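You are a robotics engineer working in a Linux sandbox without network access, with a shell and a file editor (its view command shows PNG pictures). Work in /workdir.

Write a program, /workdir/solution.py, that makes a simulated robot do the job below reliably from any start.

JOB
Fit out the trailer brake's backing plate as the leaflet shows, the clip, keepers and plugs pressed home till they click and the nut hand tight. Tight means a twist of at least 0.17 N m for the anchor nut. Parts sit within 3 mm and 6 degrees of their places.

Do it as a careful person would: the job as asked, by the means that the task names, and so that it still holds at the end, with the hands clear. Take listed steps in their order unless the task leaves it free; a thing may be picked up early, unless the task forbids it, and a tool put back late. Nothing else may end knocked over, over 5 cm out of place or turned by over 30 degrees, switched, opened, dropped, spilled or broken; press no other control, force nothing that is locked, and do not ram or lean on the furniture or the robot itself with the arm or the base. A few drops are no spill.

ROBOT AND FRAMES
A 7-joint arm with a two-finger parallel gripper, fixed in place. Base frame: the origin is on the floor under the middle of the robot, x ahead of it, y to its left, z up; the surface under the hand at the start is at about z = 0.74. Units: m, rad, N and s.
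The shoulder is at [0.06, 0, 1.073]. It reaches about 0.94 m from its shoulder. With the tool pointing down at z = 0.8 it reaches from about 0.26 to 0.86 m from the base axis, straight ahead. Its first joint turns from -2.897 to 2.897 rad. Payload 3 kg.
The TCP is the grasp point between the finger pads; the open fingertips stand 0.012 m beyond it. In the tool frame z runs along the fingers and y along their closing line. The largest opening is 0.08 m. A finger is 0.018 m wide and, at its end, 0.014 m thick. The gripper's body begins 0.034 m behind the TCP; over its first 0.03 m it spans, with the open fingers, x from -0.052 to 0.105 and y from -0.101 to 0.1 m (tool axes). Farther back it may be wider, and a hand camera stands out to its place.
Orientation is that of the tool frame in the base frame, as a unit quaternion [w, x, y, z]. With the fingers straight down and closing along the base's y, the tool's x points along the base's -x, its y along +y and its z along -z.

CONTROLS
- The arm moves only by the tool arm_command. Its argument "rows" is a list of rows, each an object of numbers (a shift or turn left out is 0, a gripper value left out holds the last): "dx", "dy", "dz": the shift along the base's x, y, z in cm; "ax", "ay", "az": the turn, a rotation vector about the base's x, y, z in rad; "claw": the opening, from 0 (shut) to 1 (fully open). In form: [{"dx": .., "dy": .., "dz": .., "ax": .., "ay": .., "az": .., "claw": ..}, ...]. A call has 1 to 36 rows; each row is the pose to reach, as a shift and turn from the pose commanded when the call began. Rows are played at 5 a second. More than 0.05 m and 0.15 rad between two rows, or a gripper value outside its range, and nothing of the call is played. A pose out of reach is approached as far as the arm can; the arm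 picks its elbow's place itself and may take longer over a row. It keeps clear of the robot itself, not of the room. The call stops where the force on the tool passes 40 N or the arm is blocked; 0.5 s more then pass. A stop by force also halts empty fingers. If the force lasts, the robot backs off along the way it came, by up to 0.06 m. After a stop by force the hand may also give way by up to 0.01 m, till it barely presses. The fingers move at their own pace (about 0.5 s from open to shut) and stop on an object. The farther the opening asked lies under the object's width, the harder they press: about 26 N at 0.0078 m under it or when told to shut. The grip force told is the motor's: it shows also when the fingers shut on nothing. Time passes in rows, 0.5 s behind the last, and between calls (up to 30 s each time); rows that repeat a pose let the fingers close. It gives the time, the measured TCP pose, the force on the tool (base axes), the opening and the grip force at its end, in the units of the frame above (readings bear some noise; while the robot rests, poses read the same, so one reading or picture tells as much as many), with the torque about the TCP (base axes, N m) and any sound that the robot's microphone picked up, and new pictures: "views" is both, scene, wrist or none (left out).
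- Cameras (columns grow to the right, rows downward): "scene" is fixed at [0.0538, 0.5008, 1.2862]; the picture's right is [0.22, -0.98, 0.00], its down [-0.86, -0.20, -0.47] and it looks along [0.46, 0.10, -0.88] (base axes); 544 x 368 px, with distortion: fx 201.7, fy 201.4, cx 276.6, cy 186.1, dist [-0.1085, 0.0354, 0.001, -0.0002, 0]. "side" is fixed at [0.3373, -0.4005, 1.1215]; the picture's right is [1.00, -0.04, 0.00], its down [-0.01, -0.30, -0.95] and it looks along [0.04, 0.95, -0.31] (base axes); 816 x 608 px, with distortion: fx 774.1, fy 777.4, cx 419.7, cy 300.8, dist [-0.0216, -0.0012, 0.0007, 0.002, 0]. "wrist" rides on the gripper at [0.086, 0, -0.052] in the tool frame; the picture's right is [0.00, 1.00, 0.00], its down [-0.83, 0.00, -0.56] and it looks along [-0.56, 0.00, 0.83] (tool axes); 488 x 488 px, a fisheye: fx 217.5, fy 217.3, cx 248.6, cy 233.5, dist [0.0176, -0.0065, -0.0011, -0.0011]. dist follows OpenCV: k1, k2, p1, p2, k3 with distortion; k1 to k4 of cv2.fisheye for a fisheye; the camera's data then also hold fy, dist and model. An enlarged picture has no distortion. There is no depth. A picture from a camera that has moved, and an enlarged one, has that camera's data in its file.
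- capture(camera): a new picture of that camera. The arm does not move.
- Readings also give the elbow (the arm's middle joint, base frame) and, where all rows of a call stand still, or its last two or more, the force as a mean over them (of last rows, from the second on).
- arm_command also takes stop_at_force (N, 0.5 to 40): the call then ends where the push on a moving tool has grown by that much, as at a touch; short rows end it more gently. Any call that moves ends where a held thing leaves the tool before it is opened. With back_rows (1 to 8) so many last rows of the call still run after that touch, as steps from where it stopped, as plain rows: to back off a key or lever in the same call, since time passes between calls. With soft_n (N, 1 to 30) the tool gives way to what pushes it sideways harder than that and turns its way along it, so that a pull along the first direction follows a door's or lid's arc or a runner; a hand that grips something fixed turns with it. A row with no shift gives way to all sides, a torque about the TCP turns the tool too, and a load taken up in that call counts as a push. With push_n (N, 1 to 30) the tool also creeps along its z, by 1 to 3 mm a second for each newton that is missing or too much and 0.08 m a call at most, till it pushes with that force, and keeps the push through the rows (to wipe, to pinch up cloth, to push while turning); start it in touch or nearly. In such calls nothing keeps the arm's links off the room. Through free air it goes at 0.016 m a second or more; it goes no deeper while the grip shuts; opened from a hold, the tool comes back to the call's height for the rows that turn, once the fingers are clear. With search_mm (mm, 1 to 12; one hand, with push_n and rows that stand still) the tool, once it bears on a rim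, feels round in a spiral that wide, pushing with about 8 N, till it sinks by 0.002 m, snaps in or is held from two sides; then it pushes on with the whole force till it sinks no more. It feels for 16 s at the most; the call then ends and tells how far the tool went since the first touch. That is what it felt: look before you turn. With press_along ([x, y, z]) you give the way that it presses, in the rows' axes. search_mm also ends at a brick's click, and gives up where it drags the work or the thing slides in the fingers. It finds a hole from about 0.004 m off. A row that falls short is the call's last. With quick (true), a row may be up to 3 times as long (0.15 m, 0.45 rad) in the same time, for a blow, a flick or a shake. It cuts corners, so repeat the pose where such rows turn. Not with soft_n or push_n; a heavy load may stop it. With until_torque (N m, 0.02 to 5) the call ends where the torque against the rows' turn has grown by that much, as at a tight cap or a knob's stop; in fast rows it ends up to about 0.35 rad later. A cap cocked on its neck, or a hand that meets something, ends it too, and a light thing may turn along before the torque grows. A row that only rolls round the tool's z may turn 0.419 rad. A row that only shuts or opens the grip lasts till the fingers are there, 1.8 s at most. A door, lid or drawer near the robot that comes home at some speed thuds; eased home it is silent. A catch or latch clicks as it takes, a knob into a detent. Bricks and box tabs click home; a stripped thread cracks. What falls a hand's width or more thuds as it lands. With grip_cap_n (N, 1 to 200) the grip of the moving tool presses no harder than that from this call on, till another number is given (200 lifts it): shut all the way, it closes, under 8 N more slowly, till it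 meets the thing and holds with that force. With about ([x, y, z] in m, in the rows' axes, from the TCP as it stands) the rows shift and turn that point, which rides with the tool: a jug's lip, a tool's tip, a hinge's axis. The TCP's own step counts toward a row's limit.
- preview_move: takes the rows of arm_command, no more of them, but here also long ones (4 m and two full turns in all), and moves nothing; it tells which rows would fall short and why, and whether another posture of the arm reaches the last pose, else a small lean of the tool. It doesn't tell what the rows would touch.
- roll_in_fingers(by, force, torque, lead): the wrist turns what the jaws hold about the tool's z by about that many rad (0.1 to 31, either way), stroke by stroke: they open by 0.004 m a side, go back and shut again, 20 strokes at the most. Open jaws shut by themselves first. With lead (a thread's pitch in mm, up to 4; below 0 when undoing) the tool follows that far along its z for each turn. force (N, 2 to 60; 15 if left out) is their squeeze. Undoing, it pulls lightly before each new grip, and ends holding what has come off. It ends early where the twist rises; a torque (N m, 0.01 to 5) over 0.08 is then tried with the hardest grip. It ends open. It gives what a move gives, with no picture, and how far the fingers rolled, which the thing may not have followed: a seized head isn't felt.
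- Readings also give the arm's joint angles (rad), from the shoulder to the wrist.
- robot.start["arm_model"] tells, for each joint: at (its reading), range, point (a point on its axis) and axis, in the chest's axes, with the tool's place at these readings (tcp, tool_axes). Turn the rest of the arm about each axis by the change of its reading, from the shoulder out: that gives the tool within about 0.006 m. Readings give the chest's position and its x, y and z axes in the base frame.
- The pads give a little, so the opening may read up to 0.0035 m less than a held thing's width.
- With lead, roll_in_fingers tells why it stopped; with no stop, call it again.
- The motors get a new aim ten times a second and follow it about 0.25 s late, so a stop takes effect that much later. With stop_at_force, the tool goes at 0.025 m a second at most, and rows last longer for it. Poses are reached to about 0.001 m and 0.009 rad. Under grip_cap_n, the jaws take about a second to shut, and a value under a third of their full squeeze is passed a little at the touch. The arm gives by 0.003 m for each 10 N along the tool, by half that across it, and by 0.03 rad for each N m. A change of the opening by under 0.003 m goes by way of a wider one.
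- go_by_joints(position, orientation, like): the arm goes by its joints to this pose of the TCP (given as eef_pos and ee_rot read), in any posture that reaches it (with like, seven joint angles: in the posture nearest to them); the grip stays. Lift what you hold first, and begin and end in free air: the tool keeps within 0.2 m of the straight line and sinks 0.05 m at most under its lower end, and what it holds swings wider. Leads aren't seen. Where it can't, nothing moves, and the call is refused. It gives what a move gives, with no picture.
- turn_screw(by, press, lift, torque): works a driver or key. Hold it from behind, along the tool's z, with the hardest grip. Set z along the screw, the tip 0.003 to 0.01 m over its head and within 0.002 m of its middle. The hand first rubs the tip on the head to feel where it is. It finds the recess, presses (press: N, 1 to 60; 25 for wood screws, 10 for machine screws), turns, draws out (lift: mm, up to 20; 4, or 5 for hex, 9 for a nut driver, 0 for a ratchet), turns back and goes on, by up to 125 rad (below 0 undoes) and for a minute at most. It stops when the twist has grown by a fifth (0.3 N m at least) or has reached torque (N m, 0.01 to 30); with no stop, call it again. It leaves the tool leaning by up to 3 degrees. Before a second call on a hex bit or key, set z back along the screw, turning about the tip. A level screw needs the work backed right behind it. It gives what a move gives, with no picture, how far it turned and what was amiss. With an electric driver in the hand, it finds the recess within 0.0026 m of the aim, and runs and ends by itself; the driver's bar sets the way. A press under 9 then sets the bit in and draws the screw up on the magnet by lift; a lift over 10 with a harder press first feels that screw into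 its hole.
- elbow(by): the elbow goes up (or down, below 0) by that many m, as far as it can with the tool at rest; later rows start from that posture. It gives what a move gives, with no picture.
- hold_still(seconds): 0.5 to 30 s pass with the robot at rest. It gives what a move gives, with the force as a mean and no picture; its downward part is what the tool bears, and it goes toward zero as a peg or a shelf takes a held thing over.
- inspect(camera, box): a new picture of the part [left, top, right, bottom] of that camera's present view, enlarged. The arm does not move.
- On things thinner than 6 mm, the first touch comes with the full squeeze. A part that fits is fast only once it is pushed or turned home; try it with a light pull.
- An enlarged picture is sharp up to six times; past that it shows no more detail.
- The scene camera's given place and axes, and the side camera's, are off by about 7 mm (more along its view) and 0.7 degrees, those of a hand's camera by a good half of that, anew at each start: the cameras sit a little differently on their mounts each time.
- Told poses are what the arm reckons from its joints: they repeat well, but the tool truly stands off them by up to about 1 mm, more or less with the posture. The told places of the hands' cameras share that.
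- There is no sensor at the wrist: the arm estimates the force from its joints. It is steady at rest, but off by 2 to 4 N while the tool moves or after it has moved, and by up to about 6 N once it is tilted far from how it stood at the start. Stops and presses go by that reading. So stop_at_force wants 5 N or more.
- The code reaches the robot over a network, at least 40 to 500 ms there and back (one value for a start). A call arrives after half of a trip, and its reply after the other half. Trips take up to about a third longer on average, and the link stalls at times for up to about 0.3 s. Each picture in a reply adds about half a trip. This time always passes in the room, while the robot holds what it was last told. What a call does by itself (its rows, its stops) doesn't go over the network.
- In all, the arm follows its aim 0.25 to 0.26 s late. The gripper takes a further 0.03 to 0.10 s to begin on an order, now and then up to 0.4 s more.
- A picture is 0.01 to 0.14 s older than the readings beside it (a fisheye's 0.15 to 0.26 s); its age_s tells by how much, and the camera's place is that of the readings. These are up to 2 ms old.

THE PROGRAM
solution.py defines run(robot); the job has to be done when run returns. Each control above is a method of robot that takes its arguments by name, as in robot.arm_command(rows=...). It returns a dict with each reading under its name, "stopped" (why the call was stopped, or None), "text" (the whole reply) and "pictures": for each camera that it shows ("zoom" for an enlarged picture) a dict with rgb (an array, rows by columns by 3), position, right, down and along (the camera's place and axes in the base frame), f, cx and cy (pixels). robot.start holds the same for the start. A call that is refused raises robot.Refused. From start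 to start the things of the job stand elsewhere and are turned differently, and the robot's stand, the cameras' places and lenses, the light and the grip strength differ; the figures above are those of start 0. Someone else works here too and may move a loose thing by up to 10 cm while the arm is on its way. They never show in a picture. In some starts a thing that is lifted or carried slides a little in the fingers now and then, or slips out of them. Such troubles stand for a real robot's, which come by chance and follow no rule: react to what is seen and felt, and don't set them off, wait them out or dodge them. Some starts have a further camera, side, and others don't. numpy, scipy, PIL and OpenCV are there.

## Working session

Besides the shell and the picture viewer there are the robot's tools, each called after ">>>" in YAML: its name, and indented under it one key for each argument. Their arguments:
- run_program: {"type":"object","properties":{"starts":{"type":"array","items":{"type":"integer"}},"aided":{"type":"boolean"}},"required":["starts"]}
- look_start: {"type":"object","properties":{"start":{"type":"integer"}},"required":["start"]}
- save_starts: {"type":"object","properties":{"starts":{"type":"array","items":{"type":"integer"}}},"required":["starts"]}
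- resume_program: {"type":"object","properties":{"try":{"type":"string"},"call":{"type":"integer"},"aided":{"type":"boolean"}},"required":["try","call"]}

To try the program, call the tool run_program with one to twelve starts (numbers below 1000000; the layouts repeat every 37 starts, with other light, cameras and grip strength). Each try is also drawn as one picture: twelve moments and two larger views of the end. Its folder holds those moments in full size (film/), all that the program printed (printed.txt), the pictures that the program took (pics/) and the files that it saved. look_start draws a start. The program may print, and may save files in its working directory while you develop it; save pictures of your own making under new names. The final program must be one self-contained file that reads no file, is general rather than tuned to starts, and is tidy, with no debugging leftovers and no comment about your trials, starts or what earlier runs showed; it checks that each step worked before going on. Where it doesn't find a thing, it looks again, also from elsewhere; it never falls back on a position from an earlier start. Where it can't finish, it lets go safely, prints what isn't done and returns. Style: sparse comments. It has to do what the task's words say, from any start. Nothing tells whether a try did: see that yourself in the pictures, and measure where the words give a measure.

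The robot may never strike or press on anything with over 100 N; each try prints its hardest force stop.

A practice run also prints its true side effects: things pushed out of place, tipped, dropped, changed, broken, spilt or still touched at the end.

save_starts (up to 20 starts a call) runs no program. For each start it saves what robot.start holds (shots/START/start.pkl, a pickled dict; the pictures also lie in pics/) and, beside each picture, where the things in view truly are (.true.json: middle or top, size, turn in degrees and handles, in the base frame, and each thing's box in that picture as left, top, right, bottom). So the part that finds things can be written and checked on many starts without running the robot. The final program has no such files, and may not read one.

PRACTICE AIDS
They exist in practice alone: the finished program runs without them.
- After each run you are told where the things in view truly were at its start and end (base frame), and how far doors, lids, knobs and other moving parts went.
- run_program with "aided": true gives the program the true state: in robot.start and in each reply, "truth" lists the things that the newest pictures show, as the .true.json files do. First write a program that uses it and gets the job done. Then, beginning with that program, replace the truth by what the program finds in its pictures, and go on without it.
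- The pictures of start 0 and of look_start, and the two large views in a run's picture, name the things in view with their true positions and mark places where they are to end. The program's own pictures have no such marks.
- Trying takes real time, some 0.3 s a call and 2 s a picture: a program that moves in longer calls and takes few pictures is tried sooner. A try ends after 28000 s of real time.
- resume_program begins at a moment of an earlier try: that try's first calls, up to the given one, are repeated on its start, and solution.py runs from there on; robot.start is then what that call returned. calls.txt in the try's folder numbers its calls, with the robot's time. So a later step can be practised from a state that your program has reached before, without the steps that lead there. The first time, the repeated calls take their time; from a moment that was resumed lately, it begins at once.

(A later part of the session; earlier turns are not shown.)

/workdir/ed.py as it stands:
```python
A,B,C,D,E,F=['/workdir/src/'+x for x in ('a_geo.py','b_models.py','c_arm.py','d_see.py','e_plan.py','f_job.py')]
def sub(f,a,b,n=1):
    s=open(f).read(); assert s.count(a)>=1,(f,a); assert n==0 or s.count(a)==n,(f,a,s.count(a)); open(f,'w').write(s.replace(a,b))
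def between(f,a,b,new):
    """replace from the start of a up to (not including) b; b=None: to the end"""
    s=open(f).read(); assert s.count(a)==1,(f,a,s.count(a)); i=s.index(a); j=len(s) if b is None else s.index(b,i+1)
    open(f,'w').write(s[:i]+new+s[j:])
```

```bash
cd /workdir && cat solution.py
OMP_NUM_THREADS=1 timeout 500 python3 t9.py 0 13 2>&1 | tail -12 | cut -c1-250
```

```text
import sys; sys.path.insert(0,'/workdir')
import devrun
def run(robot): devrun.play(robot)
== 0 lever[1] t1/0 a195 c0.7; <clip[180] RE 60/31 ->89 [-0.28 -0.11] c2.5 1s> <clip[90] RE 50/37 ->3 [-0.31 -0.13] c0.5 1s> <plug[90] RE 5/5 ->90 [0.33 0.12] c2.3 2s> <plug[90] RE 50/37 ->3 [0.33 0.12] c0.3 1s> <plug[90] RE 0/1 ->89 [ 0.48 -0.04] c2.
== 13 lever[1] t1/0 a195 c0.7; <grey shoe[6] RE 18/1 ->1 [-0.29 -0.05] c0.0 2s> plug[0] t0/0 z12 c0.6; <seat[0] RE 20/16 ->4 [-0.29 -0.05] c0.5 3s> <seat[0] RE 5/4 ->1 [-0.29 -0.05] c0.1 2s> red spring[0] t16/16 z6 c0.3; 
```

>>> run_program:
  starts: [0,3,13,19]

```text
start 0: the program ran to its end; ended at 1345 s after 671 calls; force stops 0; side effects: none; picture: runs/012_start0/film.png
truly, at the start (base frame, m): curved magnet lever middle [0.223, 0.65, 0.782], turned -45.0 degrees; short green spring middle [-0.006, 0.66, 0.755], turned 115.0 degrees; round brake magnet middle [0.012, 0.583, 0.759], turned 9.0 degrees; brown lined brake shoe middle [0.113, 0.782, 0.769], turned 50.0 degrees; grey lined brake shoe middle [0.548, 0.292, 0.769], turned -45.0 degrees; star wheel adjuster middle [0.508, 0.125, 0.763], turned 130.0 degrees; spring seat middle [0.518, 0.443, 0.76], turned -45.0 degrees; red hold down spring middle [0.301, 0.233, 0.751], turned 19.0 degrees; spring seat middle [0.552, 0.41, 0.76], turned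 -45.0 degrees; red hold down spring middle [0.438, 0.337, 0.76], turned 140.0 degrees; wide anchor washer middle [0.354, 0.276, 0.759], turned -45.0 degrees; white magnet clip middle [0.071, 0.443, 0.747], turned 149.0 degrees; gold spring keeper middle [0.626, 0.226, 0.754], turned 73.0 degrees; rubber blanking plug middle [0.589, 0.451, 0.751], turned -47.0 degrees; gold spring keeper middle [0.675, 0.492, 0.746], turned 53.0 degrees; rubber blanking plug middle [0.601, 0.167, 0.751], turned 43.0 degrees
truly, at the end (base frame, m): curved magnet lever middle [0.301, 0.503, 0.786], turned -45.0 degrees; short green spring middle [0.279, 0.442, 0.775], turned 101.0 degrees; round brake magnet middle [0.279, 0.442, 0.791], turned -26.0 degrees; brown lined brake shoe middle [0.274, 0.538, 0.781], turned -45.0 degrees; grey lined brake shoe middle [0.376, 0.436, 0.781], turned -45.0 degrees; star wheel adjuster middle [0.247, 0.412, 0.779], turned 135.0 degrees; spring seat middle [0.252, 0.554, 0.786], turned -10.0 degrees; red hold down spring middle [0.251, 0.554, 0.8], turned 104.0 degrees; spring seat middle [0.392, 0.414, 0.786], turned -135.0 degrees; red hold down spring middle [0.392, 0.413, 0.8], turned -55.0 degrees; wide anchor washer middle [0.393, 0.556, 0.785], turned 38.0 degrees; white magnet clip middle [0.279, 0.442, 0.809], turned 119.0 degrees; gold spring keeper middle [0.252, 0.554, 0.817], turned 28.0 degrees; rubber blanking plug middle [0.353, 0.431, 0.772], turned -149.0 degrees; gold spring keeper middle [0.392, 0.414, 0.817], turned 148.0 degrees; rubber blanking plug middle [0.383, 0.474, 0.771], turned -30.0 degrees

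start 3: the program ran to its end; ended at 995 s after 499 calls; force stops 0; side effects: none; picture: runs/012_start3/film.png
truly, at the start (base frame, m): curved magnet lever middle [0.4, 0.473, 0.782], turned -45.0 degrees; short green spring middle [0.471, 0.54, 0.755], turned 43.0 degrees; round brake magnet middle [0.24, 0.331, 0.759], turned -152.0 degrees; brown lined brake shoe middle [0.251, 0.615, 0.766], turned -128.0 degrees; grey lined brake shoe middle [0.725, 0.115, 0.769], turned -45.0 degrees; star wheel adjuster middle [0.624, -0.046, 0.763], turned -160.0 degrees; spring seat middle [0.695, 0.267, 0.76], turned -45.0 degrees; red hold down spring middle [0.549, 0.009, 0.76], turned -133.0 degrees; spring seat middle [0.728, 0.233, 0.76], turned -45.0 degrees; red hold down spring middle [0.576, 0.486, 0.751], turned -63.0 degrees; wide anchor washer middle [0.53, 0.099, 0.759], turned -45.0 degrees; white magnet clip middle [0.169, 0.354, 0.747], turned -20.0 degrees; gold spring keeper middle [0.473, 0.083, 0.754], turned -147.0 degrees; rubber blanking plug middle [0.684, 0.363, 0.749], turned -175.0 degrees; gold spring keeper middle [0.778, 0.004, 0.746], turned 173.0 degrees; rubber blanking plug middle [0.383, 0.12, 0.749], turned -13.0 degrees
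truly, at the end (base frame, m): curved magnet lever middle [0.477, 0.326, 0.786], turned -45.0 degrees; short green spring middle [0.456, 0.265, 0.775], turned 88.0 degrees; round brake magnet middle [0.456, 0.265, 0.791], turned 153.0 degrees; brown lined brake shoe middle [0.45, 0.361, 0.781], turned -45.0 degrees; grey lined brake shoe middle [0.552, 0.26, 0.781], turned -44.0 degrees; star wheel adjuster middle [0.425, 0.235, 0.779], turned -45.0 degrees; spring seat middle [0.429, 0.377, 0.786], turned -60.0 degrees; red hold down spring middle [0.429, 0.377, 0.8], turned 112.0 degrees; spring seat middle [0.568, 0.238, 0.786], turned -150.0 degrees; red hold down spring middle [0.569, 0.237, 0.8], turned 12.0 degrees; wide anchor washer middle [0.571, 0.379, 0.785], turned 40.0 degrees; white magnet clip middle [0.455, 0.265, 0.809], turned -75.0 degrees; gold spring keeper middle [0.428, 0.378, 0.817], turned 158.0 degrees; rubber blanking plug middle [0.53, 0.254, 0.771], turned 81.0 degrees; gold spring keeper middle [0.569, 0.238, 0.817], turned -121.0 degrees; rubber blanking plug middle [0.56, 0.297, 0.771], turned -169.0 degrees

start 13: the program ran to its end; ended at 331 s after 226 calls; force stops 0; side effects: none; picture: runs/012_start13/film.png
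truly, at the start (base frame, m): curved magnet lever middle [0.506, 0.509, 0.782], turned -45.0 degrees; short green spring middle [0.423, 0.273, 0.755], turned 40.0 degrees; round brake magnet middle [0.402, 0.407, 0.759], turned -64.0 degrees; brown lined brake shoe middle [0.419, 0.577, 0.769], turned -45.0 degrees; grey lined brake shoe middle [0.946, 0.196, 0.766], turned 150.0 degrees; star wheel adjuster middle [0.764, 0.042, 0.763], turned -101.0 degrees; spring seat middle [0.801, 0.302, 0.76], turned -45.0 degrees; red hold down spring middle [0.804, 0.39, 0.751], turned -172.0 degrees; spring seat middle [0.834, 0.269, 0.76], turned -45.0 degrees; red hold down spring middle [0.647, 0.083, 0.76], turned -143.0 degrees; wide anchor washer middle [0.636, 0.134, 0.759], turned -45.0 degrees; white magnet clip middle [0.391, 0.665, 0.756], turned 151.0 degrees; gold spring keeper middle [0.829, 0.075, 0.754], turned 18.0 degrees; rubber blanking plug middle [0.73, 0.226, 0.758], turned 123.0 degrees; gold spring keeper middle [0.676, 0.165, 0.754], turned 84.0 degrees; rubber blanking plug middle [0.688, 0.115, 0.758], turned -22.0 degrees
truly, at the end (base frame, m): curved magnet lever middle [0.583, 0.362, 0.786], turned -44.0 degrees; short green spring middle [0.564, 0.3, 0.775], turned 66.0 degrees; round brake magnet middle [0.563, 0.3, 0.791], turned -89.0 degrees; brown lined brake shoe middle [0.557, 0.396, 0.781], turned -45.0 degrees; grey lined brake shoe middle [0.987, 0.236, 0.766], turned 149.0 degrees; star wheel adjuster middle [0.764, 0.042, 0.763], turned -101.0 degrees; spring seat middle [0.801, 0.302, 0.76], turned -45.0 degrees; red hold down spring middle [0.804, 0.39, 0.751], turned -172.0 degrees; spring seat middle [0.834, 0.269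, 0.76], turned -45.0 degrees; red hold down spring middle [0.647, 0.083, 0.76], turned -143.0 degrees; wide anchor washer middle [0.636, 0.134, 0.759], turned -45.0 degrees; white magnet clip middle [0.563, 0.3, 0.809], turned 137.0 degrees; gold spring keeper middle [0.829, 0.075, 0.754], turned 18.0 degrees; rubber blanking plug middle [0.73, 0.226, 0.758], turned 123.0 degrees; gold spring keeper middle [0.676, 0.165, 0.754], turned 84.0 degrees; rubber blanking plug middle [0.688, 0.115, 0.758], turned -22.0 degrees
Traceback (most recent call last):
  File "/workdir/devrun.py", line 75, in play
    job.fit(step)
    ~~~~~~~^^^^^^
  File "/workdir/src/f_job.py", line 508, in fit
    raise Stuck(f"the {step.kind.name} could not be fitted")
sol.Stuck: the grey shoe could not be fitted

start 19: the program ran to its end; ended at 913 s after 420 calls; force stops 0; side effects: none; picture: runs/012_start19/film.png
truly, at the start (base frame, m): curved magnet lever middle [0.449, 0.383, 0.774], turned -31.0 degrees; short green spring middle [0.253, 0.21, 0.751], turned -44.0 degrees; round brake magnet middle [0.375, 0.089, 0.756], turned -73.0 degrees; brown lined brake shoe middle [0.248, 0.416, 0.769], turned 126.0 degrees; grey lined brake shoe middle [0.796, -0.026, 0.769], turned -45.0 degrees; star wheel adjuster middle [0.648, -0.132, 0.763], turned -121.0 degrees; spring seat middle [0.766, 0.125, 0.76], turned -45.0 degrees; red hold down spring middle [0.738, 0.249, 0.751], turned -78.0 degrees; spring seat middle [0.799, 0.092, 0.76], turned -45.0 degrees; red hold down spring middle [0.835, 0.144, 0.751], turned -135.0 degrees; wide anchor washer middle [0.601, -0.042, 0.759], turned -45.0 degrees; white magnet clip middle [0.296, 0.295, 0.756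], turned -49.0 degrees; gold spring keeper middle [0.543, -0.077, 0.75], turned -131.0 degrees; rubber blanking plug middle [0.885, 0.112, 0.749], turned 53.0 degrees; gold spring keeper middle [0.849, -0.137, 0.746], turned -68.0 degrees; rubber blanking plug middle [0.725, 0.022, 0.758], turned -98.0 degrees
truly, at the end (base frame, m): curved magnet lever middle [0.547, 0.185, 0.786], turned -46.0 degrees; short green spring middle [0.526, 0.123, 0.775], turned -179.0 degrees; round brake magnet middle [0.526, 0.123, 0.791], turned -22.0 degrees; brown lined brake shoe middle [0.521, 0.22, 0.781], turned -45.0 degrees; grey lined brake shoe middle [0.623, 0.119, 0.781], turned -45.0 degrees; star wheel adjuster middle [0.496, 0.093, 0.779], turned -45.0 degrees; spring seat middle [0.5, 0.236, 0.786], turned -40.0 degrees; red hold down spring middle [0.498, 0.236, 0.8], turned -153.0 degrees; spring seat middle [0.639, 0.097, 0.786], turned 84.0 degrees; red hold down spring middle [0.64, 0.096, 0.8], turned 140.0 degrees; wide anchor washer middle [0.641, 0.239, 0.785], turned -140.0 degrees; white magnet clip middle [0.526, 0.124, 0.809], turned -84.0 degrees; gold spring keeper middle [0.499, 0.236, 0.817], turned -159.0 degrees; rubber blanking plug middle [0.6, 0.112, 0.772], turned -32.0 degrees; gold spring keeper middle [0.639, 0.096, 0.817], turned -32.0 degrees; rubber blanking plug middle [0.63, 0.155, 0.772], turned 119.0 degrees
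Traceback (most recent call last):
  File "/workdir/devrun.py", line 75, in play
    job.fit(step)
    ~~~~~~~^^^^^^
  File "/workdir/src/f_job.py", line 504, in fit
    if self.attempt(step, part, views):
       ~~~~~~~~~~~~^^^^^^^^^^^^^^^^^^^
  File "/workdir/src/f_job.py", line 493, in attempt
    raise Stuck("the nut did not come tight")
sol.Stuck: the nut did not come tight
```

```bash
cd /workdir; for s in 0 3 19; do echo "#### $s"; grep -v "pregrasp\|gripped\|sight\|aligned\|examine" runs/012_start$s/log.txt | awk '!/in hand/ || 1' | grep "=====\|lost\|failed\|no take\|felt\|rolled\|set down\|stock\|done" | cut -c1-150; done
```

```text
#### 0
  34    43 stock 17 grey shoe [296.9 24.6] 0 q0.80; brown shoe [-365.6 62.7] 2 q0.74; lever [-186.5 47.9] 2 q0.76; magnet [-289.0 -149.2] 0 q0.78; was
  34    43 ===== 0 lever cpu 14.23
  45    76 set down [-285.1 -57.6 3.1] tool 1.00 part 1.30
  70   122 ===== 1 green spring cpu 18.22
  92   158 ===== 2 magnet cpu 20.31
 111   191 ===== 3 clip cpu 22.40
 122   214 set down [-257.7 -142.0 5.6] tool 28.00 part 92.00
 138   249 set down [-325.3 -146.4 4.5] tool 37.00 part 5.00
 139   252 travel failed stopped in row 10: the held thing left the tool; the commanded pose is now the measured one
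 140   254 lost clip [-285.9 -150.6 118.1]
 160   271 stock 17 grey shoe [297.2 24.9] 0 q0.81; brown shoe [-358.4 62.5] 2 q0.79; washer [170.0 -124.7] 0 q0.83; adjuster [385.6 -121.0] 87 q0.63;
 171   303 set down [-261.5 -123.0 5.7] tool 31.00 part 98.80
 186   339 set down [-310.5 -138.1 4.6] tool 37.00 part 5.00
 210   387 ===== 4 brown shoe cpu 42.64
 221   408 lost brown shoe [-374.4 13.4 86.5]
 221   408 no take True
 243   426 stock 17 grey shoe [297.0 24.6] 1 q0.86; brown shoe [-358.5 59.2] 2 q0.77; washer [170.2 -124.8] 0 q0.88; adjuster [385.8 -121.2] 89 q0.70;
 265   475 ===== 5 grey shoe cpu 53.03
 278   500 travel failed stopped in row 9: the held thing left the tool; the commanded pose is now the measured one
 279   502 lost grey shoe [126.3 26.4 111.6]
 300   520 stock 17 grey shoe [246.5 29.0] 0 q0.83; washer [169.8 -124.7] 0 q0.83; adjuster [385.9 -120.9] 90 q0.66; keeper [243.8 254.6] 0 q0.79; kee
 321   560 ===== 6 plug cpu 61.73
 332   580 set down [306.7 -3.4 2.8] tool 1.00 part 91.00
 347   610 set down [308.9 -5.5 6.9] tool 37.00 part 3.30
 374   664 ===== 7 plug cpu 67.19
 385   684 set down [330.4 118.1 2.8] tool 1.00 part 90.70
 400   715 set down [324.2 116.9 5.1] tool 50.00 part 4.70
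 426   766 ===== 8 adjuster cpu 73.95
 447   802 ===== 9 seat cpu 75.42
 468   837 ===== 10 seat cpu 76.99
 472   844 no take False
 476   850 no take False
 480   856 no take False
 504   879 stock 17 washer [169.9 -124.8] 0 q0.83; keeper [244.0 255.1] 0 q0.81; keeper [398.3 33.6] 0 q0.74; red spring [162.7 -192.8] 0 q0.77; red s
 526   918 ===== 11 red spring cpu 85.84
 547   955 ===== 12 red spring cpu 87.45
 570   996 ===== 13 keeper cpu 89.07
 590  1030 ===== 14 keeper cpu 90.69
 610  1070 ===== 15 washer cpu 92.40
 630  1102 ===== 16 nut cpu 94.04
 642  1124 set down [353.0 -27.3 7.3] tool 37.00 part 4.80
 665  1228 rolled [0.1 0.0 3.6 -1.1 8.3 1727.5] None
 666  1298 rolled [0.3 -0.2 -0.7 15.2 -0.5 1901.2] None
 667  1338 rolled [-0.1 -0.6 -0.6 5.8 11.8 -1778.3] the twist at the wrist rose to the torque asked for
 670  1341 done
#### 3
  34    38 stock 17 grey shoe [297.4 24.3] 1 q0.80; brown shoe [-392.3 42.7] 3 q0.77; lever [-186.9 48.1] 1 q0.72; magnet [-199.4 -166.1] 0 q0.76; was
  34    38 ===== 0 lever cpu 14.00
  55    86 ===== 1 green spring cpu 16.27
  86   130 ===== 2 magnet cpu 18.89
 109   165 ===== 3 clip cpu 20.99
 132   200 ===== 4 brown shoe cpu 23.28
 155   239 ===== 5 grey shoe cpu 26.58
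 178   277 ===== 6 plug cpu 29.56
 189   302 set down [-293.3 -61.3 4.3] tool 47.00 part 92.90
 208   347 set down [-355.7 -88.5 6.6] tool 37.00 part 2.10
 240   410 ===== 7 plug cpu 36.03
 266   454 ===== 8 adjuster cpu 37.69
 290   493 ===== 9 seat cpu 39.35
 314   529 ===== 10 seat cpu 41.03
 338   567 ===== 11 red spring cpu 42.69
 362   604 ===== 12 red spring cpu 44.26
 386   642 ===== 13 keeper cpu 45.80
 408   675 ===== 14 keeper cpu 47.57
 443   734 felt [-5.5 -1.1 1.3 7.3 -9.0 -2.1] stopped in row 2: it sank and bears again, or is held from two sides; the commanded pose is now the meas
 446   738 ===== 15 washer cpu 49.96
 470   776 ===== 16 nut cpu 51.54
 492   878 rolled [-0.1 0.6 4.3 -9.1 1.7 -1230.2] None
 493   955 rolled [-0.6 0.4 1.2 5.3 9.5 -305.6] None
 494   987 rolled [-0.3 0.4 2.3 13.5 -7.9 1863.2] the twist at the wrist rose to the torque asked for
 497   990 done
#### 19
  34    40 stock 17 grey shoe [296.8 24.4] 0 q0.79; brown shoe [-404.2 -49.5] 1 q0.74; lever [-238.4 68.5] 1 q0.77; magnet [-83.3 -191.8] 15 q0.65; wa
  34    40 ===== 0 lever cpu 14.07
  56    89 ===== 1 green spring cpu 16.33
  69   118 set down [-312.0 181.8 -4.9] tool 50.00 part 9.20
  95   168 ===== 2 magnet cpu 19.78
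 115   203 ===== 3 clip cpu 22.10
 141   245 ===== 4 brown shoe cpu 25.09
 165   290 ===== 5 grey shoe cpu 28.39
 186   330 ===== 6 plug cpu 31.34
 207   366 ===== 7 plug cpu 33.22
 229   404 ===== 8 adjuster cpu 34.83
 250   438 ===== 9 seat cpu 36.36
 272   472 ===== 10 seat cpu 38.44
 294   511 ===== 11 red spring cpu 40.56
 315   545 ===== 12 red spring cpu 41.78
 336   578 ===== 13 keeper cpu 43.06
 356   611 ===== 14 keeper cpu 44.71
 376   646 ===== 15 washer cpu 46.28
 397   678 ===== 16 nut cpu 48.08
 416   776 rolled [0.4 -0.2 6.2 2.3 8.2 -1410.7] None
 417   846 rolled [-0.1 -1.1 2.4 5.6 3.0 -1422.3] None
 418   910 rolled [0.1 0.1 2.7 5.2 0.9 -1395.1] None
```

```bash
cd /workdir && sed -n '/===== 5/,$p' runs/012_start13/log.txt | cut -c1-200 | head -40; grep -h "roll_in" runs/012_start{0,3,19}/calls.log | cut -c1-420
```

```text
 139   218 ===== 5 grey shoe cpu 25.84
 143   225 examine grey shoe [('grey shoe', (0.86))] moved [0.1 0.4 0.3] tilt 6.00 gap 3.42
 145   231 pregrasp 0.70 shift [-0.1 -0.1 -2.1] astray 1.68 tool tilt 18.00 hold [-0.0 -121.7 43.3] open 23.13
 148   236 gripped [0.3 -0.3 -0.8 -6.2 2.8 0.1] 0.00 7.00 [2.0 -0.5 -0.3]
 149   238 take failed [0.3 -0.3 -0.8 -6.2 2.8 0.1] None
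 150   240 no take True
 154   246 examine grey shoe [('grey shoe', (0.26))] moved [12.3 13.4 2.5] tilt 2.50 gap -0.52
 174   263 stock 17 grey shoe [346.6 194.8] 3 q0.80; washer [170.2 -124.7] 0 q0.85; adjuster [325.6 -99.4] 91 q0.64; keeper [348.3 -30.5] 0 q0.73; keeper [176.8 -75.0] 0 q0.69; red spring [108.2 173.9
 178   274 examine grey shoe [('grey shoe', (0.85))] moved [-0.3 0.9 0.3] tilt 4.10 gap 3.02
 178   274 no take False
 182   279 examine grey shoe [('grey shoe', (0.85))] moved [0.2 0.4 0.4] tilt 4.00 gap 3.62
 182   279 no take False
 186   284 examine grey shoe [('grey shoe', (0.85))] moved [-0.1 -0.3 -0.3] tilt 4.10 gap 3.01
 186   284 no take False
 190   289 examine grey shoe [('grey shoe', (0.84))] moved [0.0 0.0 0.1] tilt 4.10 gap 3.02
 190   289 no take False
 194   293 examine grey shoe [('grey shoe', (0.85))] moved [-0.0 -0.1 0.0] tilt 4.10 gap 3.10
 194   293 no take False
 198   298 examine grey shoe [('grey shoe', (0.85))] moved [-0.3 0.1 -0.2] tilt 4.10 gap 2.76
 198   298 no take False
 202   303 examine grey shoe [('grey shoe', (0.85))] moved [0.3 0.0 0.2] tilt 4.10 gap 3.09
 202   303 no take False
 206   308 examine grey shoe [('grey shoe', (0.85))] moved [-0.0 0.2 -0.1] tilt 4.10 gap 3.00
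 206   308 no take False
 210   313 examine grey shoe [('grey shoe', (0.85))] moved [0.0 0.0 0.1] tilt 4.10 gap 3.03
 210   313 no take False
 214   317 examine grey shoe [('grey shoe', (0.85))] moved [0.0 -0.2 -0.2] tilt 4.10 gap 2.93
 214   317 no take False
 218   322 examine grey shoe [('grey shoe', (0.85))] moved [-0.3 0.2 0.2] tilt 4.20 gap 3.11
 218   322 no take False
 222   326 examine grey shoe [('grey shoe', (0.85))] moved [0.3 -0.0 -0.1] tilt 4.10 gap 3.10
 222   326 no take False
 226   331 examine grey shoe [('grey shoe', (0.85))] moved [0.1 -0.2 -0.1] tilt 4.10 gap 2.99
 226   331 no take False
 226   331 Traceback (most recent call last):
  File "/workdir/devrun.py", line 75, in play
    job.fit(step)
    ~~~~~~~^^^^^^
  File "/workdir/src/f_job.py", line 508, in fit
    raise Stuck(f"the {step.kind.name} could not be fitted")
665 1227.70 roll_in_fingers {'by': 25, 'lead': 1.4, 'torque': 0.32} [393.1 556.9 803.8] [1.0 -1.5 0.9] 0.0346 0.0 [1.44, 0.75, -0.44, 1.79, 0.46, 0.72, 2.07] ['mean force: [0.77, -1.3, -0.15]', 'fingers rolled: 20.246', 'strokes: 7']
666 1297.80 roll_in_fingers {'by': 25, 'lead': 1.4, 'torque': 0.32} [393.3 556.7 799.5] [2.0 -1.0 -0.7] 0.0349 0.1 [1.19, 0.7, -0.17, 1.81, 0.21, 0.65, 2.05] ['mean force: [1.95, -1.65, -0.47]', 'fingers rolled: 18.675', 'strokes: 7']
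667 1338.20 roll_in_fingers {'by': 25, 'lead': 1.4, 'torque': 0.32} [392.9 556.3 799.6] [0.3 -1.4 0.3] 0.0346 0.0 [0.72, 0.72, 0.33, 1.8, -0.34, 0.67, -0.21] ['mean force: [0.38, -1.47, 0.03]', 'fingers rolled: 2.339', 'strokes: 5', 'stopped: the twist at the wrist rose to the torque asked for']
492 877.90 roll_in_fingers {'by': 25, 'lead': 1.4, 'torque': 0.32} [570.7 380.3 804.2] [-0.4 -2.5 1.0] 0.0346 0.0 [-1.53, -1.23, 1.96, 1.77, 1.28, 1.14, 1.64] ['mean force: [-0.33, -2.76, 0.85]', 'fingers rolled: 20.071', 'strokes: 7']
493 954.70 roll_in_fingers {'by': 25, 'lead': 1.4, 'torque': 0.32} [570.2 380.1 801.1] [-0.2 -3.2 -0.3] 0.0346 0.1 [-1.56, -1.17, 2.01, 1.77, 1.24, 1.1, 0.72] ['mean force: [-0.4, -3.17, -0.27]', 'fingers rolled: 18.972', 'strokes: 8']
494 987.40 roll_in_fingers {'by': 25, 'lead': 1.4, 'torque': 0.32} [570.5 380.1 802.2] [-0.6 -3.0 0.0] 0.0353 0.0 [-1.65, -1.02, 2.17, 1.79, 1.05, 0.96, -1.38] ['mean force: [-0.55, -3.0, -0.01]', 'fingers rolled: 2.007', 'strokes: 4', 'stopped: the twist at the wrist rose to the torque asked for']
416 775.50 roll_in_fingers {'by': 25, 'lead': 1.4, 'torque': 0.32} [641.6 238.4 805.8] [0.2 1.1 -2.3] 0.0347 0.0 [0.71, 0.66, -0.33, 1.89, 0.35, 0.65, 2.01] ['mean force: [0.2, 1.16, -2.4]', 'fingers rolled: 20.246', 'strokes: 7']
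417 845.50 roll_in_fingers {'by': 25, 'lead': 1.4, 'torque': 0.32} [641.1 237.5 802.0] [1.6 0.2 -1.3] 0.0342 0.1 [0.7, 0.67, -0.32, 1.9, 0.35, 0.63, 2.02] ['mean force: [1.27, 0.07, -1.22]', 'fingers rolled: 18.85', 'strokes: 7']
418 910.10 roll_in_fingers {'by': 25, 'lead': 1.4, 'torque': 0.32} [641.3 238.7 802.3] [0.3 1.2 -1.2] 0.0364 0.1 [0.7, 0.67, -0.32, 1.89, 0.34, 0.63, 2.0] ['mean force: [0.23, 1.03, -1.21]', 'fingers rolled: 15.708', 'strokes: 6']
```

```bash
cd /workdir
ls -l --time-style=+%H:%M runs/012_start0/state/{00,08,16,17}.pkl | awk '{print $6,$7}'; for s in 19 0 3; do echo "## $s"; sed -n '/===== 16/,$p' runs/012_start$s/log.txt | tail -22 | grep -v "File\|~~\|raise\|job.fit" | cut -c1-170; done; grep -c elbow runs/012_start*/calls.log; grep " elbow " runs/012_start3/calls.log | cut -c1-260 | head -12
```

```text
16:03 runs/012_start0/state/00.pkl
16:16 runs/012_start0/state/08.pkl
16:28 runs/012_start0/state/16.pkl
16:40 runs/012_start0/state/17.pkl
## 19
 401   686 examine nut [('nut', (0.7))] moved [-0.2 -0.3 0.0] tilt 0.00 gap 0.01
 403   689 pregrasp 0.65 shift [0.0 0.2 -0.2] astray 0.18 tool tilt 0.00 hold [0.0 -0.0 7.5] open 30.20
 406   694 gripped [-0.5 0.3 -0.3 2.1 1.4 -1.4] 21.60 22.20 [0.0 1.3 -2.7]
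 408   697 in hand 0.43 [-0.2 -0.1 -0.3 -0.1 -0.0 0.1] 21.60
 410   701 in hand 0.49 [-0.1 -0.0 0.1 0.0 -1.2 0.1] 21.60
 411   701 sight [0.3 0.1 0.0 -0.4 -0.1 1.1]
 414   705 aligned [-0.2 0.0 -0.5 3.0 -4.6 3.0] early 0
 415   708 inserted [0.2 -0.1 8.5 1.1 -4.2 1.5] stopped in row 10: the force on the tool changed by as much as was asked; the commanded pose now lies on the row's line, a
 416   776 rolled [0.4 -0.2 6.2 2.3 8.2 -1410.7] None
 417   846 rolled [-0.1 -1.1 2.4 5.6 3.0 -1422.3] None
 418   910 rolled [0.1 0.1 2.7 5.2 0.9 -1395.1] None
 420   913 Traceback (most recent call last):
    if self.attempt(step, part, views):
sol.Stuck: the nut did not come tight

## 0
 630  1102 ===== 16 nut cpu 94.04
 635  1112 examine nut [('nut', (0.65))] moved [0.5 -0.2 1.4] tilt 28.10 gap 1.12
 637  1116 pregrasp 0.60 shift [-0.4 -0.0 -0.2] astray 0.27 tool tilt 7.40 hold [6.0 -0.0 9.0] open 30.20
 640  1122 gripped [0.6 -0.1 0.1 -4.2 -3.2 0.2] 21.40 22.20 [-0.4 -1.9 2.1]
 642  1124 in hand 0.55 [0.3 -0.2 1.4 -0.1 118.6 -0.2] 21.40
 642  1124 set down [353.0 -27.3 7.3] tool 37.00 part 4.80
 644  1132   down [-0.4 -0.0 0.2 -2.8 -1.7 -4.6] None
 650  1143 examine nut [('nut', (0.7))] moved [0.8 0.1 0.2] tilt 0.00 gap 0.22
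 652  1146 pregrasp 0.66 shift [-0.1 -0.0 -0.1] astray 0.11 tool tilt 0.00 hold [0.0 -0.0 7.5] open 30.20
 655  1152 gripped [-0.0 -0.3 0.7 2.1 0.4 -0.6] 21.40 22.20 [1.4 -1.5 1.8]
 657  1154 in hand 0.50 [0.3 -0.2 0.9 0.0 -0.7 -0.2] 21.40
 659  1159 in hand 0.43 [-0.1 -0.0 -0.0 0.1 -5.5 -0.2] 21.40
 660  1159 sight [0.3 -0.2 -0.4 0.1 0.9 -0.3]
 663  1163 aligned [1.1 -0.2 -0.2 8.6 0.6 -5.1] early 0
 664  1166 inserted [-0.3 0.3 8.9 -1.3 -1.8 -5.1] stopped in row 9: the force on the tool changed by as much as was asked; the commanded pose now lies on the row's line, 
 665  1228 rolled [0.1 0.0 3.6 -1.1 8.3 1727.5] None
 666  1298 rolled [0.3 -0.2 -0.7 15.2 -0.5 1901.2] None
 667  1338 rolled [-0.1 -0.6 -0.6 5.8 11.8 -1778.3] the twist at the wrist rose to the torque asked for
 670  1341 check 0.26 0.77 [0.2 0.6 0.7 0.9 -0.4 495.7]
 670  1341 done
## 3
 470   776 ===== 16 nut cpu 51.54
 476   787 examine nut [('nut', (0.73))] moved [-0.8 -0.3 0.3] tilt 0.00 gap 0.29
 479   790 pregrasp 0.64 shift [-0.1 0.1 0.0] astray 0.12 tool tilt 0.00 hold [0.0 0.0 7.5] open 30.20
 482   795 gripped [0.3 -0.7 0.6 -3.4 -3.7 -0.4] 21.30 22.20 [-2.1 -2.8 -0.5]
 484   798 in hand 0.57 [-0.1 -0.0 0.3 -0.1 -2.1 -0.1] 21.30
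 486   802 in hand 0.48 [0.1 -0.0 -0.1 -0.1 -3.9 -0.0] 21.30
 487   802 sight [0.1 0.2 0.3 0.4 -0.3 -0.6]
 490   806 aligned [0.2 -0.5 -0.8 1.9 -0.2 -0.3] early 0
 491   808 inserted [-0.2 0.2 8.2 -0.5 -1.7 2.1] stopped in row 9: the force on the tool changed by as much as was asked; the commanded pose now lies on the row's line, a
 492   878 rolled [-0.1 0.6 4.3 -9.1 1.7 -1230.2] None
 493   955 rolled [-0.6 0.4 1.2 5.3 9.5 -305.6] None
 494   987 rolled [-0.3 0.4 2.3 13.5 -7.9 1863.2] the twist at the wrist rose to the torque asked for
 497   990 check 0.23 0.67 [-0.1 0.6 0.6 0.8 -0.1 -4.5]
 497   990 done
runs/012_start0/calls.log:8
runs/012_start13/calls.log:0
runs/012_start19/calls.log:8
runs/012_start3/calls.log:44
89 134.40 elbow {'by': 0.25} [243.7 333.8 875.1] [-0.9 -2.7 -1.0] 0.0794 0.1 [0.21, -0.13, 0.91, 2.78, 0.24, 0.46, -2.93] ['out of reach, approached as far as the arm can: row 1']
92 140.20 elbow {'by': 0.25} [243.0 326.6 875.2] [-1.6 -1.8 -0.1] 0.0794 0.1 [0.21, -0.16, 0.92, 2.8, 0.29, 0.45, -1.24] ['out of reach, approached as far as the arm can: row 1']
110 166.00 elbow {'by': 0.25} [457.2 264.3 838.5] [-0.3 -2.4 1.3] 0.0578 0.0 [-0.04, 0.29, 0.58, 2.47, -0.36, 0.45, -0.57] ['out of reach, approached as far as the arm can: row 1']
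113 170.10 elbow {'by': 0.25} [170.0 350.8 849.4] [0.5 -2.3 0.6] 0.0798 0.0 [0.26, -0.05, 1.04, 2.83, 0.15, 0.34, -0.58] ['out of reach, approached as far as the arm can: row 1']
116 176.20 elbow {'by': 0.25} [172.7 355.5 849.9] [0.7 -2.7 0.0] 0.0798 0.1 [0.39, -0.03, 0.89, 2.82, 0.06, 0.34, -2.27] ['out of reach, approached as far as the arm can: row 1']
133 200.90 elbow {'by': 0.25} [456.1 265.4 860.0] [-1.2 -2.5 -0.3] 0.0262 0.0 [-0.03, 0.22, 0.59, 2.48, -0.28, 0.47, -2.18] ['out of reach, approached as far as the arm can: row 1']
136 206.10 elbow {'by': 0.25} [245.9 612.8 970.5] [-2.7 -1.7 0.3] 0.0798 0.0 [1.08, 0.38, 0.21, 1.83, -0.1, 0.94, -2.15] ['out of reach, approached as far as the arm can: row 1']
194 317.80 elbow {'by': 0.25} [248.1 471.2 810.0] [-0.4 -2.2 -0.6] 0.0296 0.0 [-1.43, -0.56, 2.83, 2.12, -0.73, 0.98, -0.64] ['out of reach, approached as far as the arm can: row 1']
197 322.00 elbow {'by': 0.25} [255.1 466.7 864.7] [-1.1 -0.6 -0.3] 0.0798 0.0 [-1.29, -0.29, 2.5, 2.37, 0.32, 0.56, -1.5] ['out of reach, approached as far as the arm can: row 1']
200 328.10 elbow {'by': 0.25} [254.4 471.0 864.5] [-1.7 -0.9 -2.2] 0.0798 0.0 [-1.29, -0.3, 2.5, 2.36, 0.33, 0.57, -3.24] ['out of reach, approached as far as the arm can: row 1']
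214 367.40 elbow {'by': 0.25} [184.2 495.9 811.9] [-0.6 -4.7 -1.4] 0.0296 0.1 [-1.4, -0.69, 2.74, 1.82, 0.11, 1.32, -3.45] ['out of reach, approached as far as the arm can: row 1']
217 371.50 elbow {'by': 0.25} [186.1 493.8 863.4] [-0.5 -2.5 0.9] 0.0798 0.0 [-1.26, -0.29, 2.6, 2.36, 0.28, 0.55, -3.41] ['out of reach, approached as far as the arm can: row 1']
```

View /workdir/runs/012_start19/film.png

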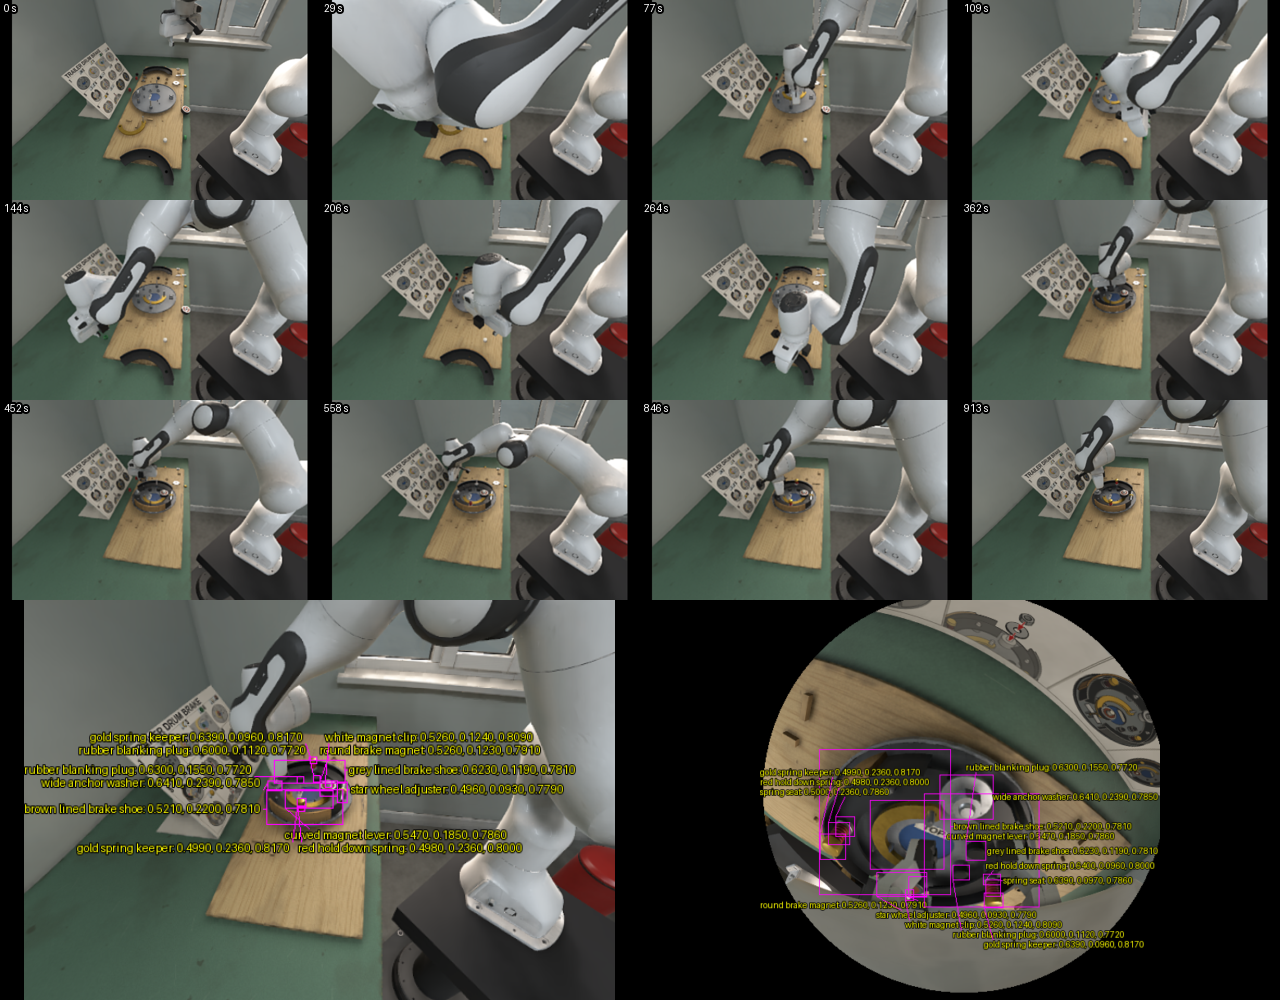

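```bash
cd /workdir && sed -n '/===== 14/,/===== 15/p' runs/012_start3/log.txt | cut -c1-150; sed -n '421,445p' runs/012_start3/calls.log | grep -v "inspect\|capture" | cut -c1-260; echo; sed -n '182,194p' runs/012_start3/calls.log | grep -v "inspect\|capture" | cut -c1-200
```

```text
 408   675 ===== 14 keeper cpu 47.57
 414   686 examine keeper [('keeper', (0.75))] moved [-0.1 0.5 -0.1] tilt 0.00 gap -0.07
 417   691 pregrasp 0.60 shift [-0.4 0.8 -1.0] astray 1.35 tool tilt 0.00 hold [-0.0 0.0 8.6] open 29.90
 420   696 gripped [0.2 0.2 -0.3 0.6 1.6 -1.6] 21.30 21.90 [-1.3 -3.2 1.7]
 422   699 in hand 0.60 [2.3 0.4 -2.2 0.1 125.3 -0.0] 21.30
 424   703 in hand 0.60 [0.4 0.0 -0.3 -0.0 -17.7 -0.0] 21.30
 425   703 sight [0.3 -0.2 -0.3 -0.3 -0.1 0.5]
 428   706 aligned [-0.9 0.2 -0.1 6.3 4.1 -0.0] early 0
 429   708 inserted [-1.0 0.2 10.1 4.4 3.9 -2.1] stopped in row 3: the force on the tool changed by as much as was asked; the commanded pose now lies 
 430   710 inserted [0.8 0.2 8.5 0.4 -0.4 3.6] stopped in row 8: the force on the tool changed by as much as was asked; the commanded pose now lies on
 431   711 inserted [0.5 -0.3 7.6 0.4 -0.4 3.6] stopped in row 6: the force on the tool changed by as much as was asked; the commanded pose now lies o
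 434   715 in hand 0.58 [2.3 0.3 -2.5 -0.1 283.9 0.0] 21.30
 436   718 in hand 0.61 [-0.1 0.0 0.0 -0.1 0.3 0.0] 21.30
 437   718 sight [0.2 -0.3 -0.2 -0.6 -0.2 0.6]
 440   722 aligned [0.6 -0.0 -0.4 -4.6 -2.7 -0.3] early 0
 441   723 inserted [0.5 -0.0 9.4 -4.6 -2.7 -0.3] stopped in row 5: the force on the tool changed by as much as was asked; the commanded pose now lies
 442   726 inserted [0.7 -0.5 8.6 7.8 -2.9 0.4] stopped in row 8: the force on the tool changed by as much as was asked; the commanded pose now lies o
 443   734 felt [-5.5 -1.1 1.3 7.3 -9.0 -2.1] stopped in row 2: it sank and bears again, or is held from two sides; the commanded pose is now the meas
 444   736 inserted [0.0 0.0 1.3 2.0 -1.5 -3.0] stopped in row 3: the force on the tool changed by as much as was asked; the commanded pose now lies o
 446   738 ===== 15 washer cpu 49.96
421 698.80 arm_command {'rows': 10} [777.8 4.3 815.7] [0.2 -3.4 0.5] 0.0213 35.0 [-2.52, -1.1, 2.28, 1.41, 0.89, 1.05, 0.37] ['cmd', '[0.0 0.0 62.0]', 'err', '[-0.1 -0.1 0.5]']
423 702.60 arm_command {'rows': 14} [569.9 237.2 837.8] [-0.3 -1.6 0.0] 0.0213 34.7 [-1.84, -0.59, 2.33, 2.21, 0.78, 0.52, -0.26] ['cmd', '[-207.9 233.3 22.2]', 'err', '[0.0 -0.4 -0.1]']
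426 704.40 arm_command {'rows': 2} [571.3 237.5 833.3] [0.4 -2.7 1.3] 0.0213 34.8 [-1.86, -0.6, 2.34, 2.19, 0.79, 0.54, -0.26] ['cmd', '[1.1 0.1 -4.3]', 'err', '[0.3 0.2 -0.2]']
427 705.40 arm_command {'rows': 2} [571.3 237.6 833.3] [0.4 -2.6 1.3] 0.0213 35.3 [-1.86, -0.6, 2.34, 2.19, 0.79, 0.54, -0.26] ['cmd', '[-0.5 0.0 0.2]', 'err', '[0.5 0.1 -0.2]']
428 706.30 arm_command {'rows': 2} [569.9 237.7 833.4] [-0.5 -2.5 0.5] 0.0213 34.8 [-1.86, -0.6, 2.35, 2.19, 0.79, 0.54, -0.27] ['cmd', '[-0.5 -0.1 0.2]', 'err', '[-0.9 0.2 -0.1]']
429 707.50 arm_command {'rows': 10, 'stop_at_force': 7} [569.8 237.7 832.6] [-1.4 -1.9 1.0] 0.0213 34.7 [-1.86, -0.6, 2.35, 2.19, 0.8, 0.54, -0.27] ['cmd', '[0.9 -0.2 -11.9]', 'err', '[-1.0 0.2 11.1]', "stopped in row 3: the force on the tool changed by as muc
430 709.70 arm_command {'rows': 12, 'stop_at_force': 11} [571.6 237.7 831.0] [0.1 -2.9 1.7] 0.0213 35.2 [-1.86, -0.61, 2.35, 2.19, 0.8, 0.54, -0.28] ['cmd', '[1.0 -0.2 -11.1]', 'err', '[0.8 0.2 9.5]', "stopped in row 8: the force on the tool changed by as much
431 711.40 arm_command {'rows': 8, 'stop_at_force': 11} [571.3 237.2 830.1] [-0.1 -3.0 1.9] 0.0213 34.7 [-1.86, -0.61, 2.35, 2.19, 0.8, 0.54, -0.28] ['cmd', '[-0.8 -0.2 -9.5]', 'err', '[0.5 -0.3 8.6]', "stopped in row 6: the force on the tool changed by as muc
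432 712.60 arm_command {'rows': 3, 'stop_at_force': 14} [571.4 237.3 837.6] [0.9 -1.7 0.3] 0.0213 35.1 [-1.84, -0.6, 2.33, 2.19, 0.79, 0.55, -0.27] ['cmd', '[0.0 0.0 7.4]', 'err', '[0.1 0.1 0.1]']
433 715.30 arm_command {'rows': 10} [569.6 239.0 838.5] [-0.1 -1.7 -0.4] 0.0213 35.3 [-1.96, -0.53, 2.44, 2.2, 0.74, 0.52, -0.77] ['cmd', '[-1.1 1.6 0.3]', 'err', '[-0.7 0.1 0.6]']
435 718.30 arm_command {'rows': 10} [571.4 238.7 836.3] [-1.7 -1.2 0.6] 0.0213 35.2 [-1.95, -0.54, 2.54, 2.26, 1.29, 0.17, -0.89] ['cmd', '[1.7 -0.4 -1.9]', 'err', '[0.1 0.1 -0.3]']
438 719.80 arm_command {'rows': 2} [571.1 237.5 832.6] [-1.5 -1.6 -0.5] 0.0213 35.0 [-1.93, -0.56, 2.52, 2.25, 1.33, 0.18, -0.92] ['cmd', '[-0.1 -0.6 -4.0]', 'err', '[-0.2 -0.6 0.3]']
439 720.80 arm_command {'rows': 2} [571.8 238.5 832.2] [-1.2 -2.3 1.0] 0.0213 35.0 [-1.91, -0.57, 2.5, 2.25, 1.34, 0.19, -0.92] ['cmd', '[0.5 0.4 -0.1]', 'err', '[0.2 0.6 -0.3]']
440 721.80 arm_command {'rows': 2} [572.2 237.9 832.1] [-2.2 -0.5 0.3] 0.0213 35.1 [-1.88, -0.58, 2.47, 2.24, 1.37, 0.2, -0.93] ['cmd', '[-0.2 -0.6 0.3]', 'err', '[0.6 -0.0 -0.4]']
441 723.40 arm_command {'rows': 10, 'stop_at_force': 7} [572.1 237.9 830.9] [-1.8 -1.2 1.2] 0.0213 35.2 [-1.88, -0.59, 2.48, 2.24, 1.37, 0.2, -0.94] ['cmd', '[-0.6 0.0 -11.6]', 'err', '[0.5 -0.0 10.4]', "stopped in row 5: the force on the tool changed by as mu
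442 725.60 arm_command {'rows': 11, 'stop_at_force': 11} [572.3 237.4 830.1] [0.3 -3.6 1.2] 0.0213 35.3 [-1.86, -0.6, 2.45, 2.24, 1.43, 0.22, -0.98] ['cmd', '[-0.5 0.0 -10.4]', 'err', '[0.7 -0.5 9.6]', "stopped in row 8: the force on the tool changed by as muc
443 734.20 arm_command {'rows': 2, 'push_n': 8, 'search_mm': 4, 'press_along': [0, 0, -1]} [566.1 236.8 822.8] [-0.9 -2.7 1.9] 0.0213 35.0 [-1.85, -0.62, 2.45, 2.24, 1.5, 0.22, -1.03] ['cmd', '[0.0 0.0 0.0]', 'err', '[-6.2 -0.6 -7.3]', 'the tool went since the
444 735.50 arm_command {'rows': 3, 'stop_at_force': 7} [566.1 236.8 822.8] [-0.5 -3.7 1.6] 0.0213 35.0 [-1.84, -0.62, 2.44, 2.24, 1.47, 0.22, -1.0] ['cmd', '[0.0 0.0 -2.3]', 'err', '[0.0 0.0 2.3]', "stopped in row 3: the force on the tool changed by as much as
445 736.50 arm_command {'rows': 2} [566.1 236.9 822.8] [-0.7 -1.4 1.3] 0.03 0.0 [-1.84, -0.62, 2.44, 2.24, 1.48, 0.22, -1.0] ['cmd', '[0.0 0.0 0.0]', 'err', '[0.0 0.1 0.0]']

183 293.90 arm_command {'rows': 23} [383.0 117.5 800.1] [0.1 -0.6 -0.3] 0.03 0.1 [0.41, 0.21, -0.26, 2.7, 1.23, 0.81, -2.82] ['cmd', '[18.6 3.7 -33.5]', 'err', '[-1.1 0.8 -0.8]']
185 295.10 arm_command {'rows': 2} [384.6 116.4 784.6] [-1.4 -0.9 1.2] 0.03 0.0 [0.4, 0.27, -0.25, 2.67, 1.27, 0.8, -2.87] ['cmd', '[1.0 -0.6 -16.3]', 'err', '[0.6 -0.5 0.8]']
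186 298.10 arm_command {'rows': 12, 'stop_at_force': 7} [384.3 117.1 755.5] [0.3 0.6 -0.4] 0.03 0.0 [0.38, 0.38, -0.22, 2.62, 1.34, 0.8, -2.95] ['cmd', '[-0.5 0.3 -28.7]', 'err', '[0.2 0.4 -0.4]']
187 299.20 arm_command {'rows': 2} [384.2 117.1 755.5] [-1.0 -0.2 -0.7] 0.0205 34.8 [0.38, 0.38, -0.22, 2.62, 1.34, 0.8, -2.95] ['cmd', '[0.0 0.0 0.0]', 'err', '[-0.1 0.0 0.0]']
188 301.80 arm_command {'rows': 10} [384.4 116.9 817.5] [0.4 -1.8 -0.2] 0.0205 34.6 [0.39, 0.15, -0.26, 2.71, 1.16, 0.81, -2.76] ['cmd', '[0.0 0.0 62.0]', 'err', '[0.2 -0.2 0.0]']
190 310.00 arm_command {'rows': 24} [248.0 471.3 789.4] [-0.1 -1.4 1.5] 0.0205 35.3 [-0.79, -0.93, 2.22, 2.16, -0.02, 0.75, -1.08] ['cmd', '[-136.6 354.5 -27.6]', 'err', '[0.2 -0.1 -0.5]']
191 312.80 arm_command {'rows': 11, 'stop_at_force': 7} [247.7 471.3 764.9] [0.1 -2.5 1.5] 0.0205 35.1 [-0.82, -0.98, 2.26, 2.13, -0.0, 0.74, -1.07] ['cmd', '[-0.3 -0.0 -25.3]', 'err', '[-0.0 0.0 0.8]
192 313.80 arm_command {'rows': 2} [247.7 471.4 764.9] [-0.6 -3.9 1.1] 0.0296 0.1 [-0.83, -0.97, 2.26, 2.12, -0.0, 0.74, -1.07] ['cmd', '[0.0 0.0 0.0]', 'err', '[0.0 0.1 0.0]']
193 315.80 arm_command {'rows': 7} [247.9 471.1 809.7] [0.2 -1.9 1.3] 0.0296 0.1 [-0.77, -0.89, 2.18, 2.16, -0.04, 0.8, -1.1] ['cmd', '[0.0 0.0 45.0]', 'err', '[0.2 -0.3 -0.2]']
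194 317.80 elbow {'by': 0.25} [248.1 471.2 810.0] [-0.4 -2.2 -0.6] 0.0296 0.0 [-1.43, -0.56, 2.83, 2.12, -0.73, 0.98, -0.64] ['out of reach, approached as far as the arm can: row 1']
```

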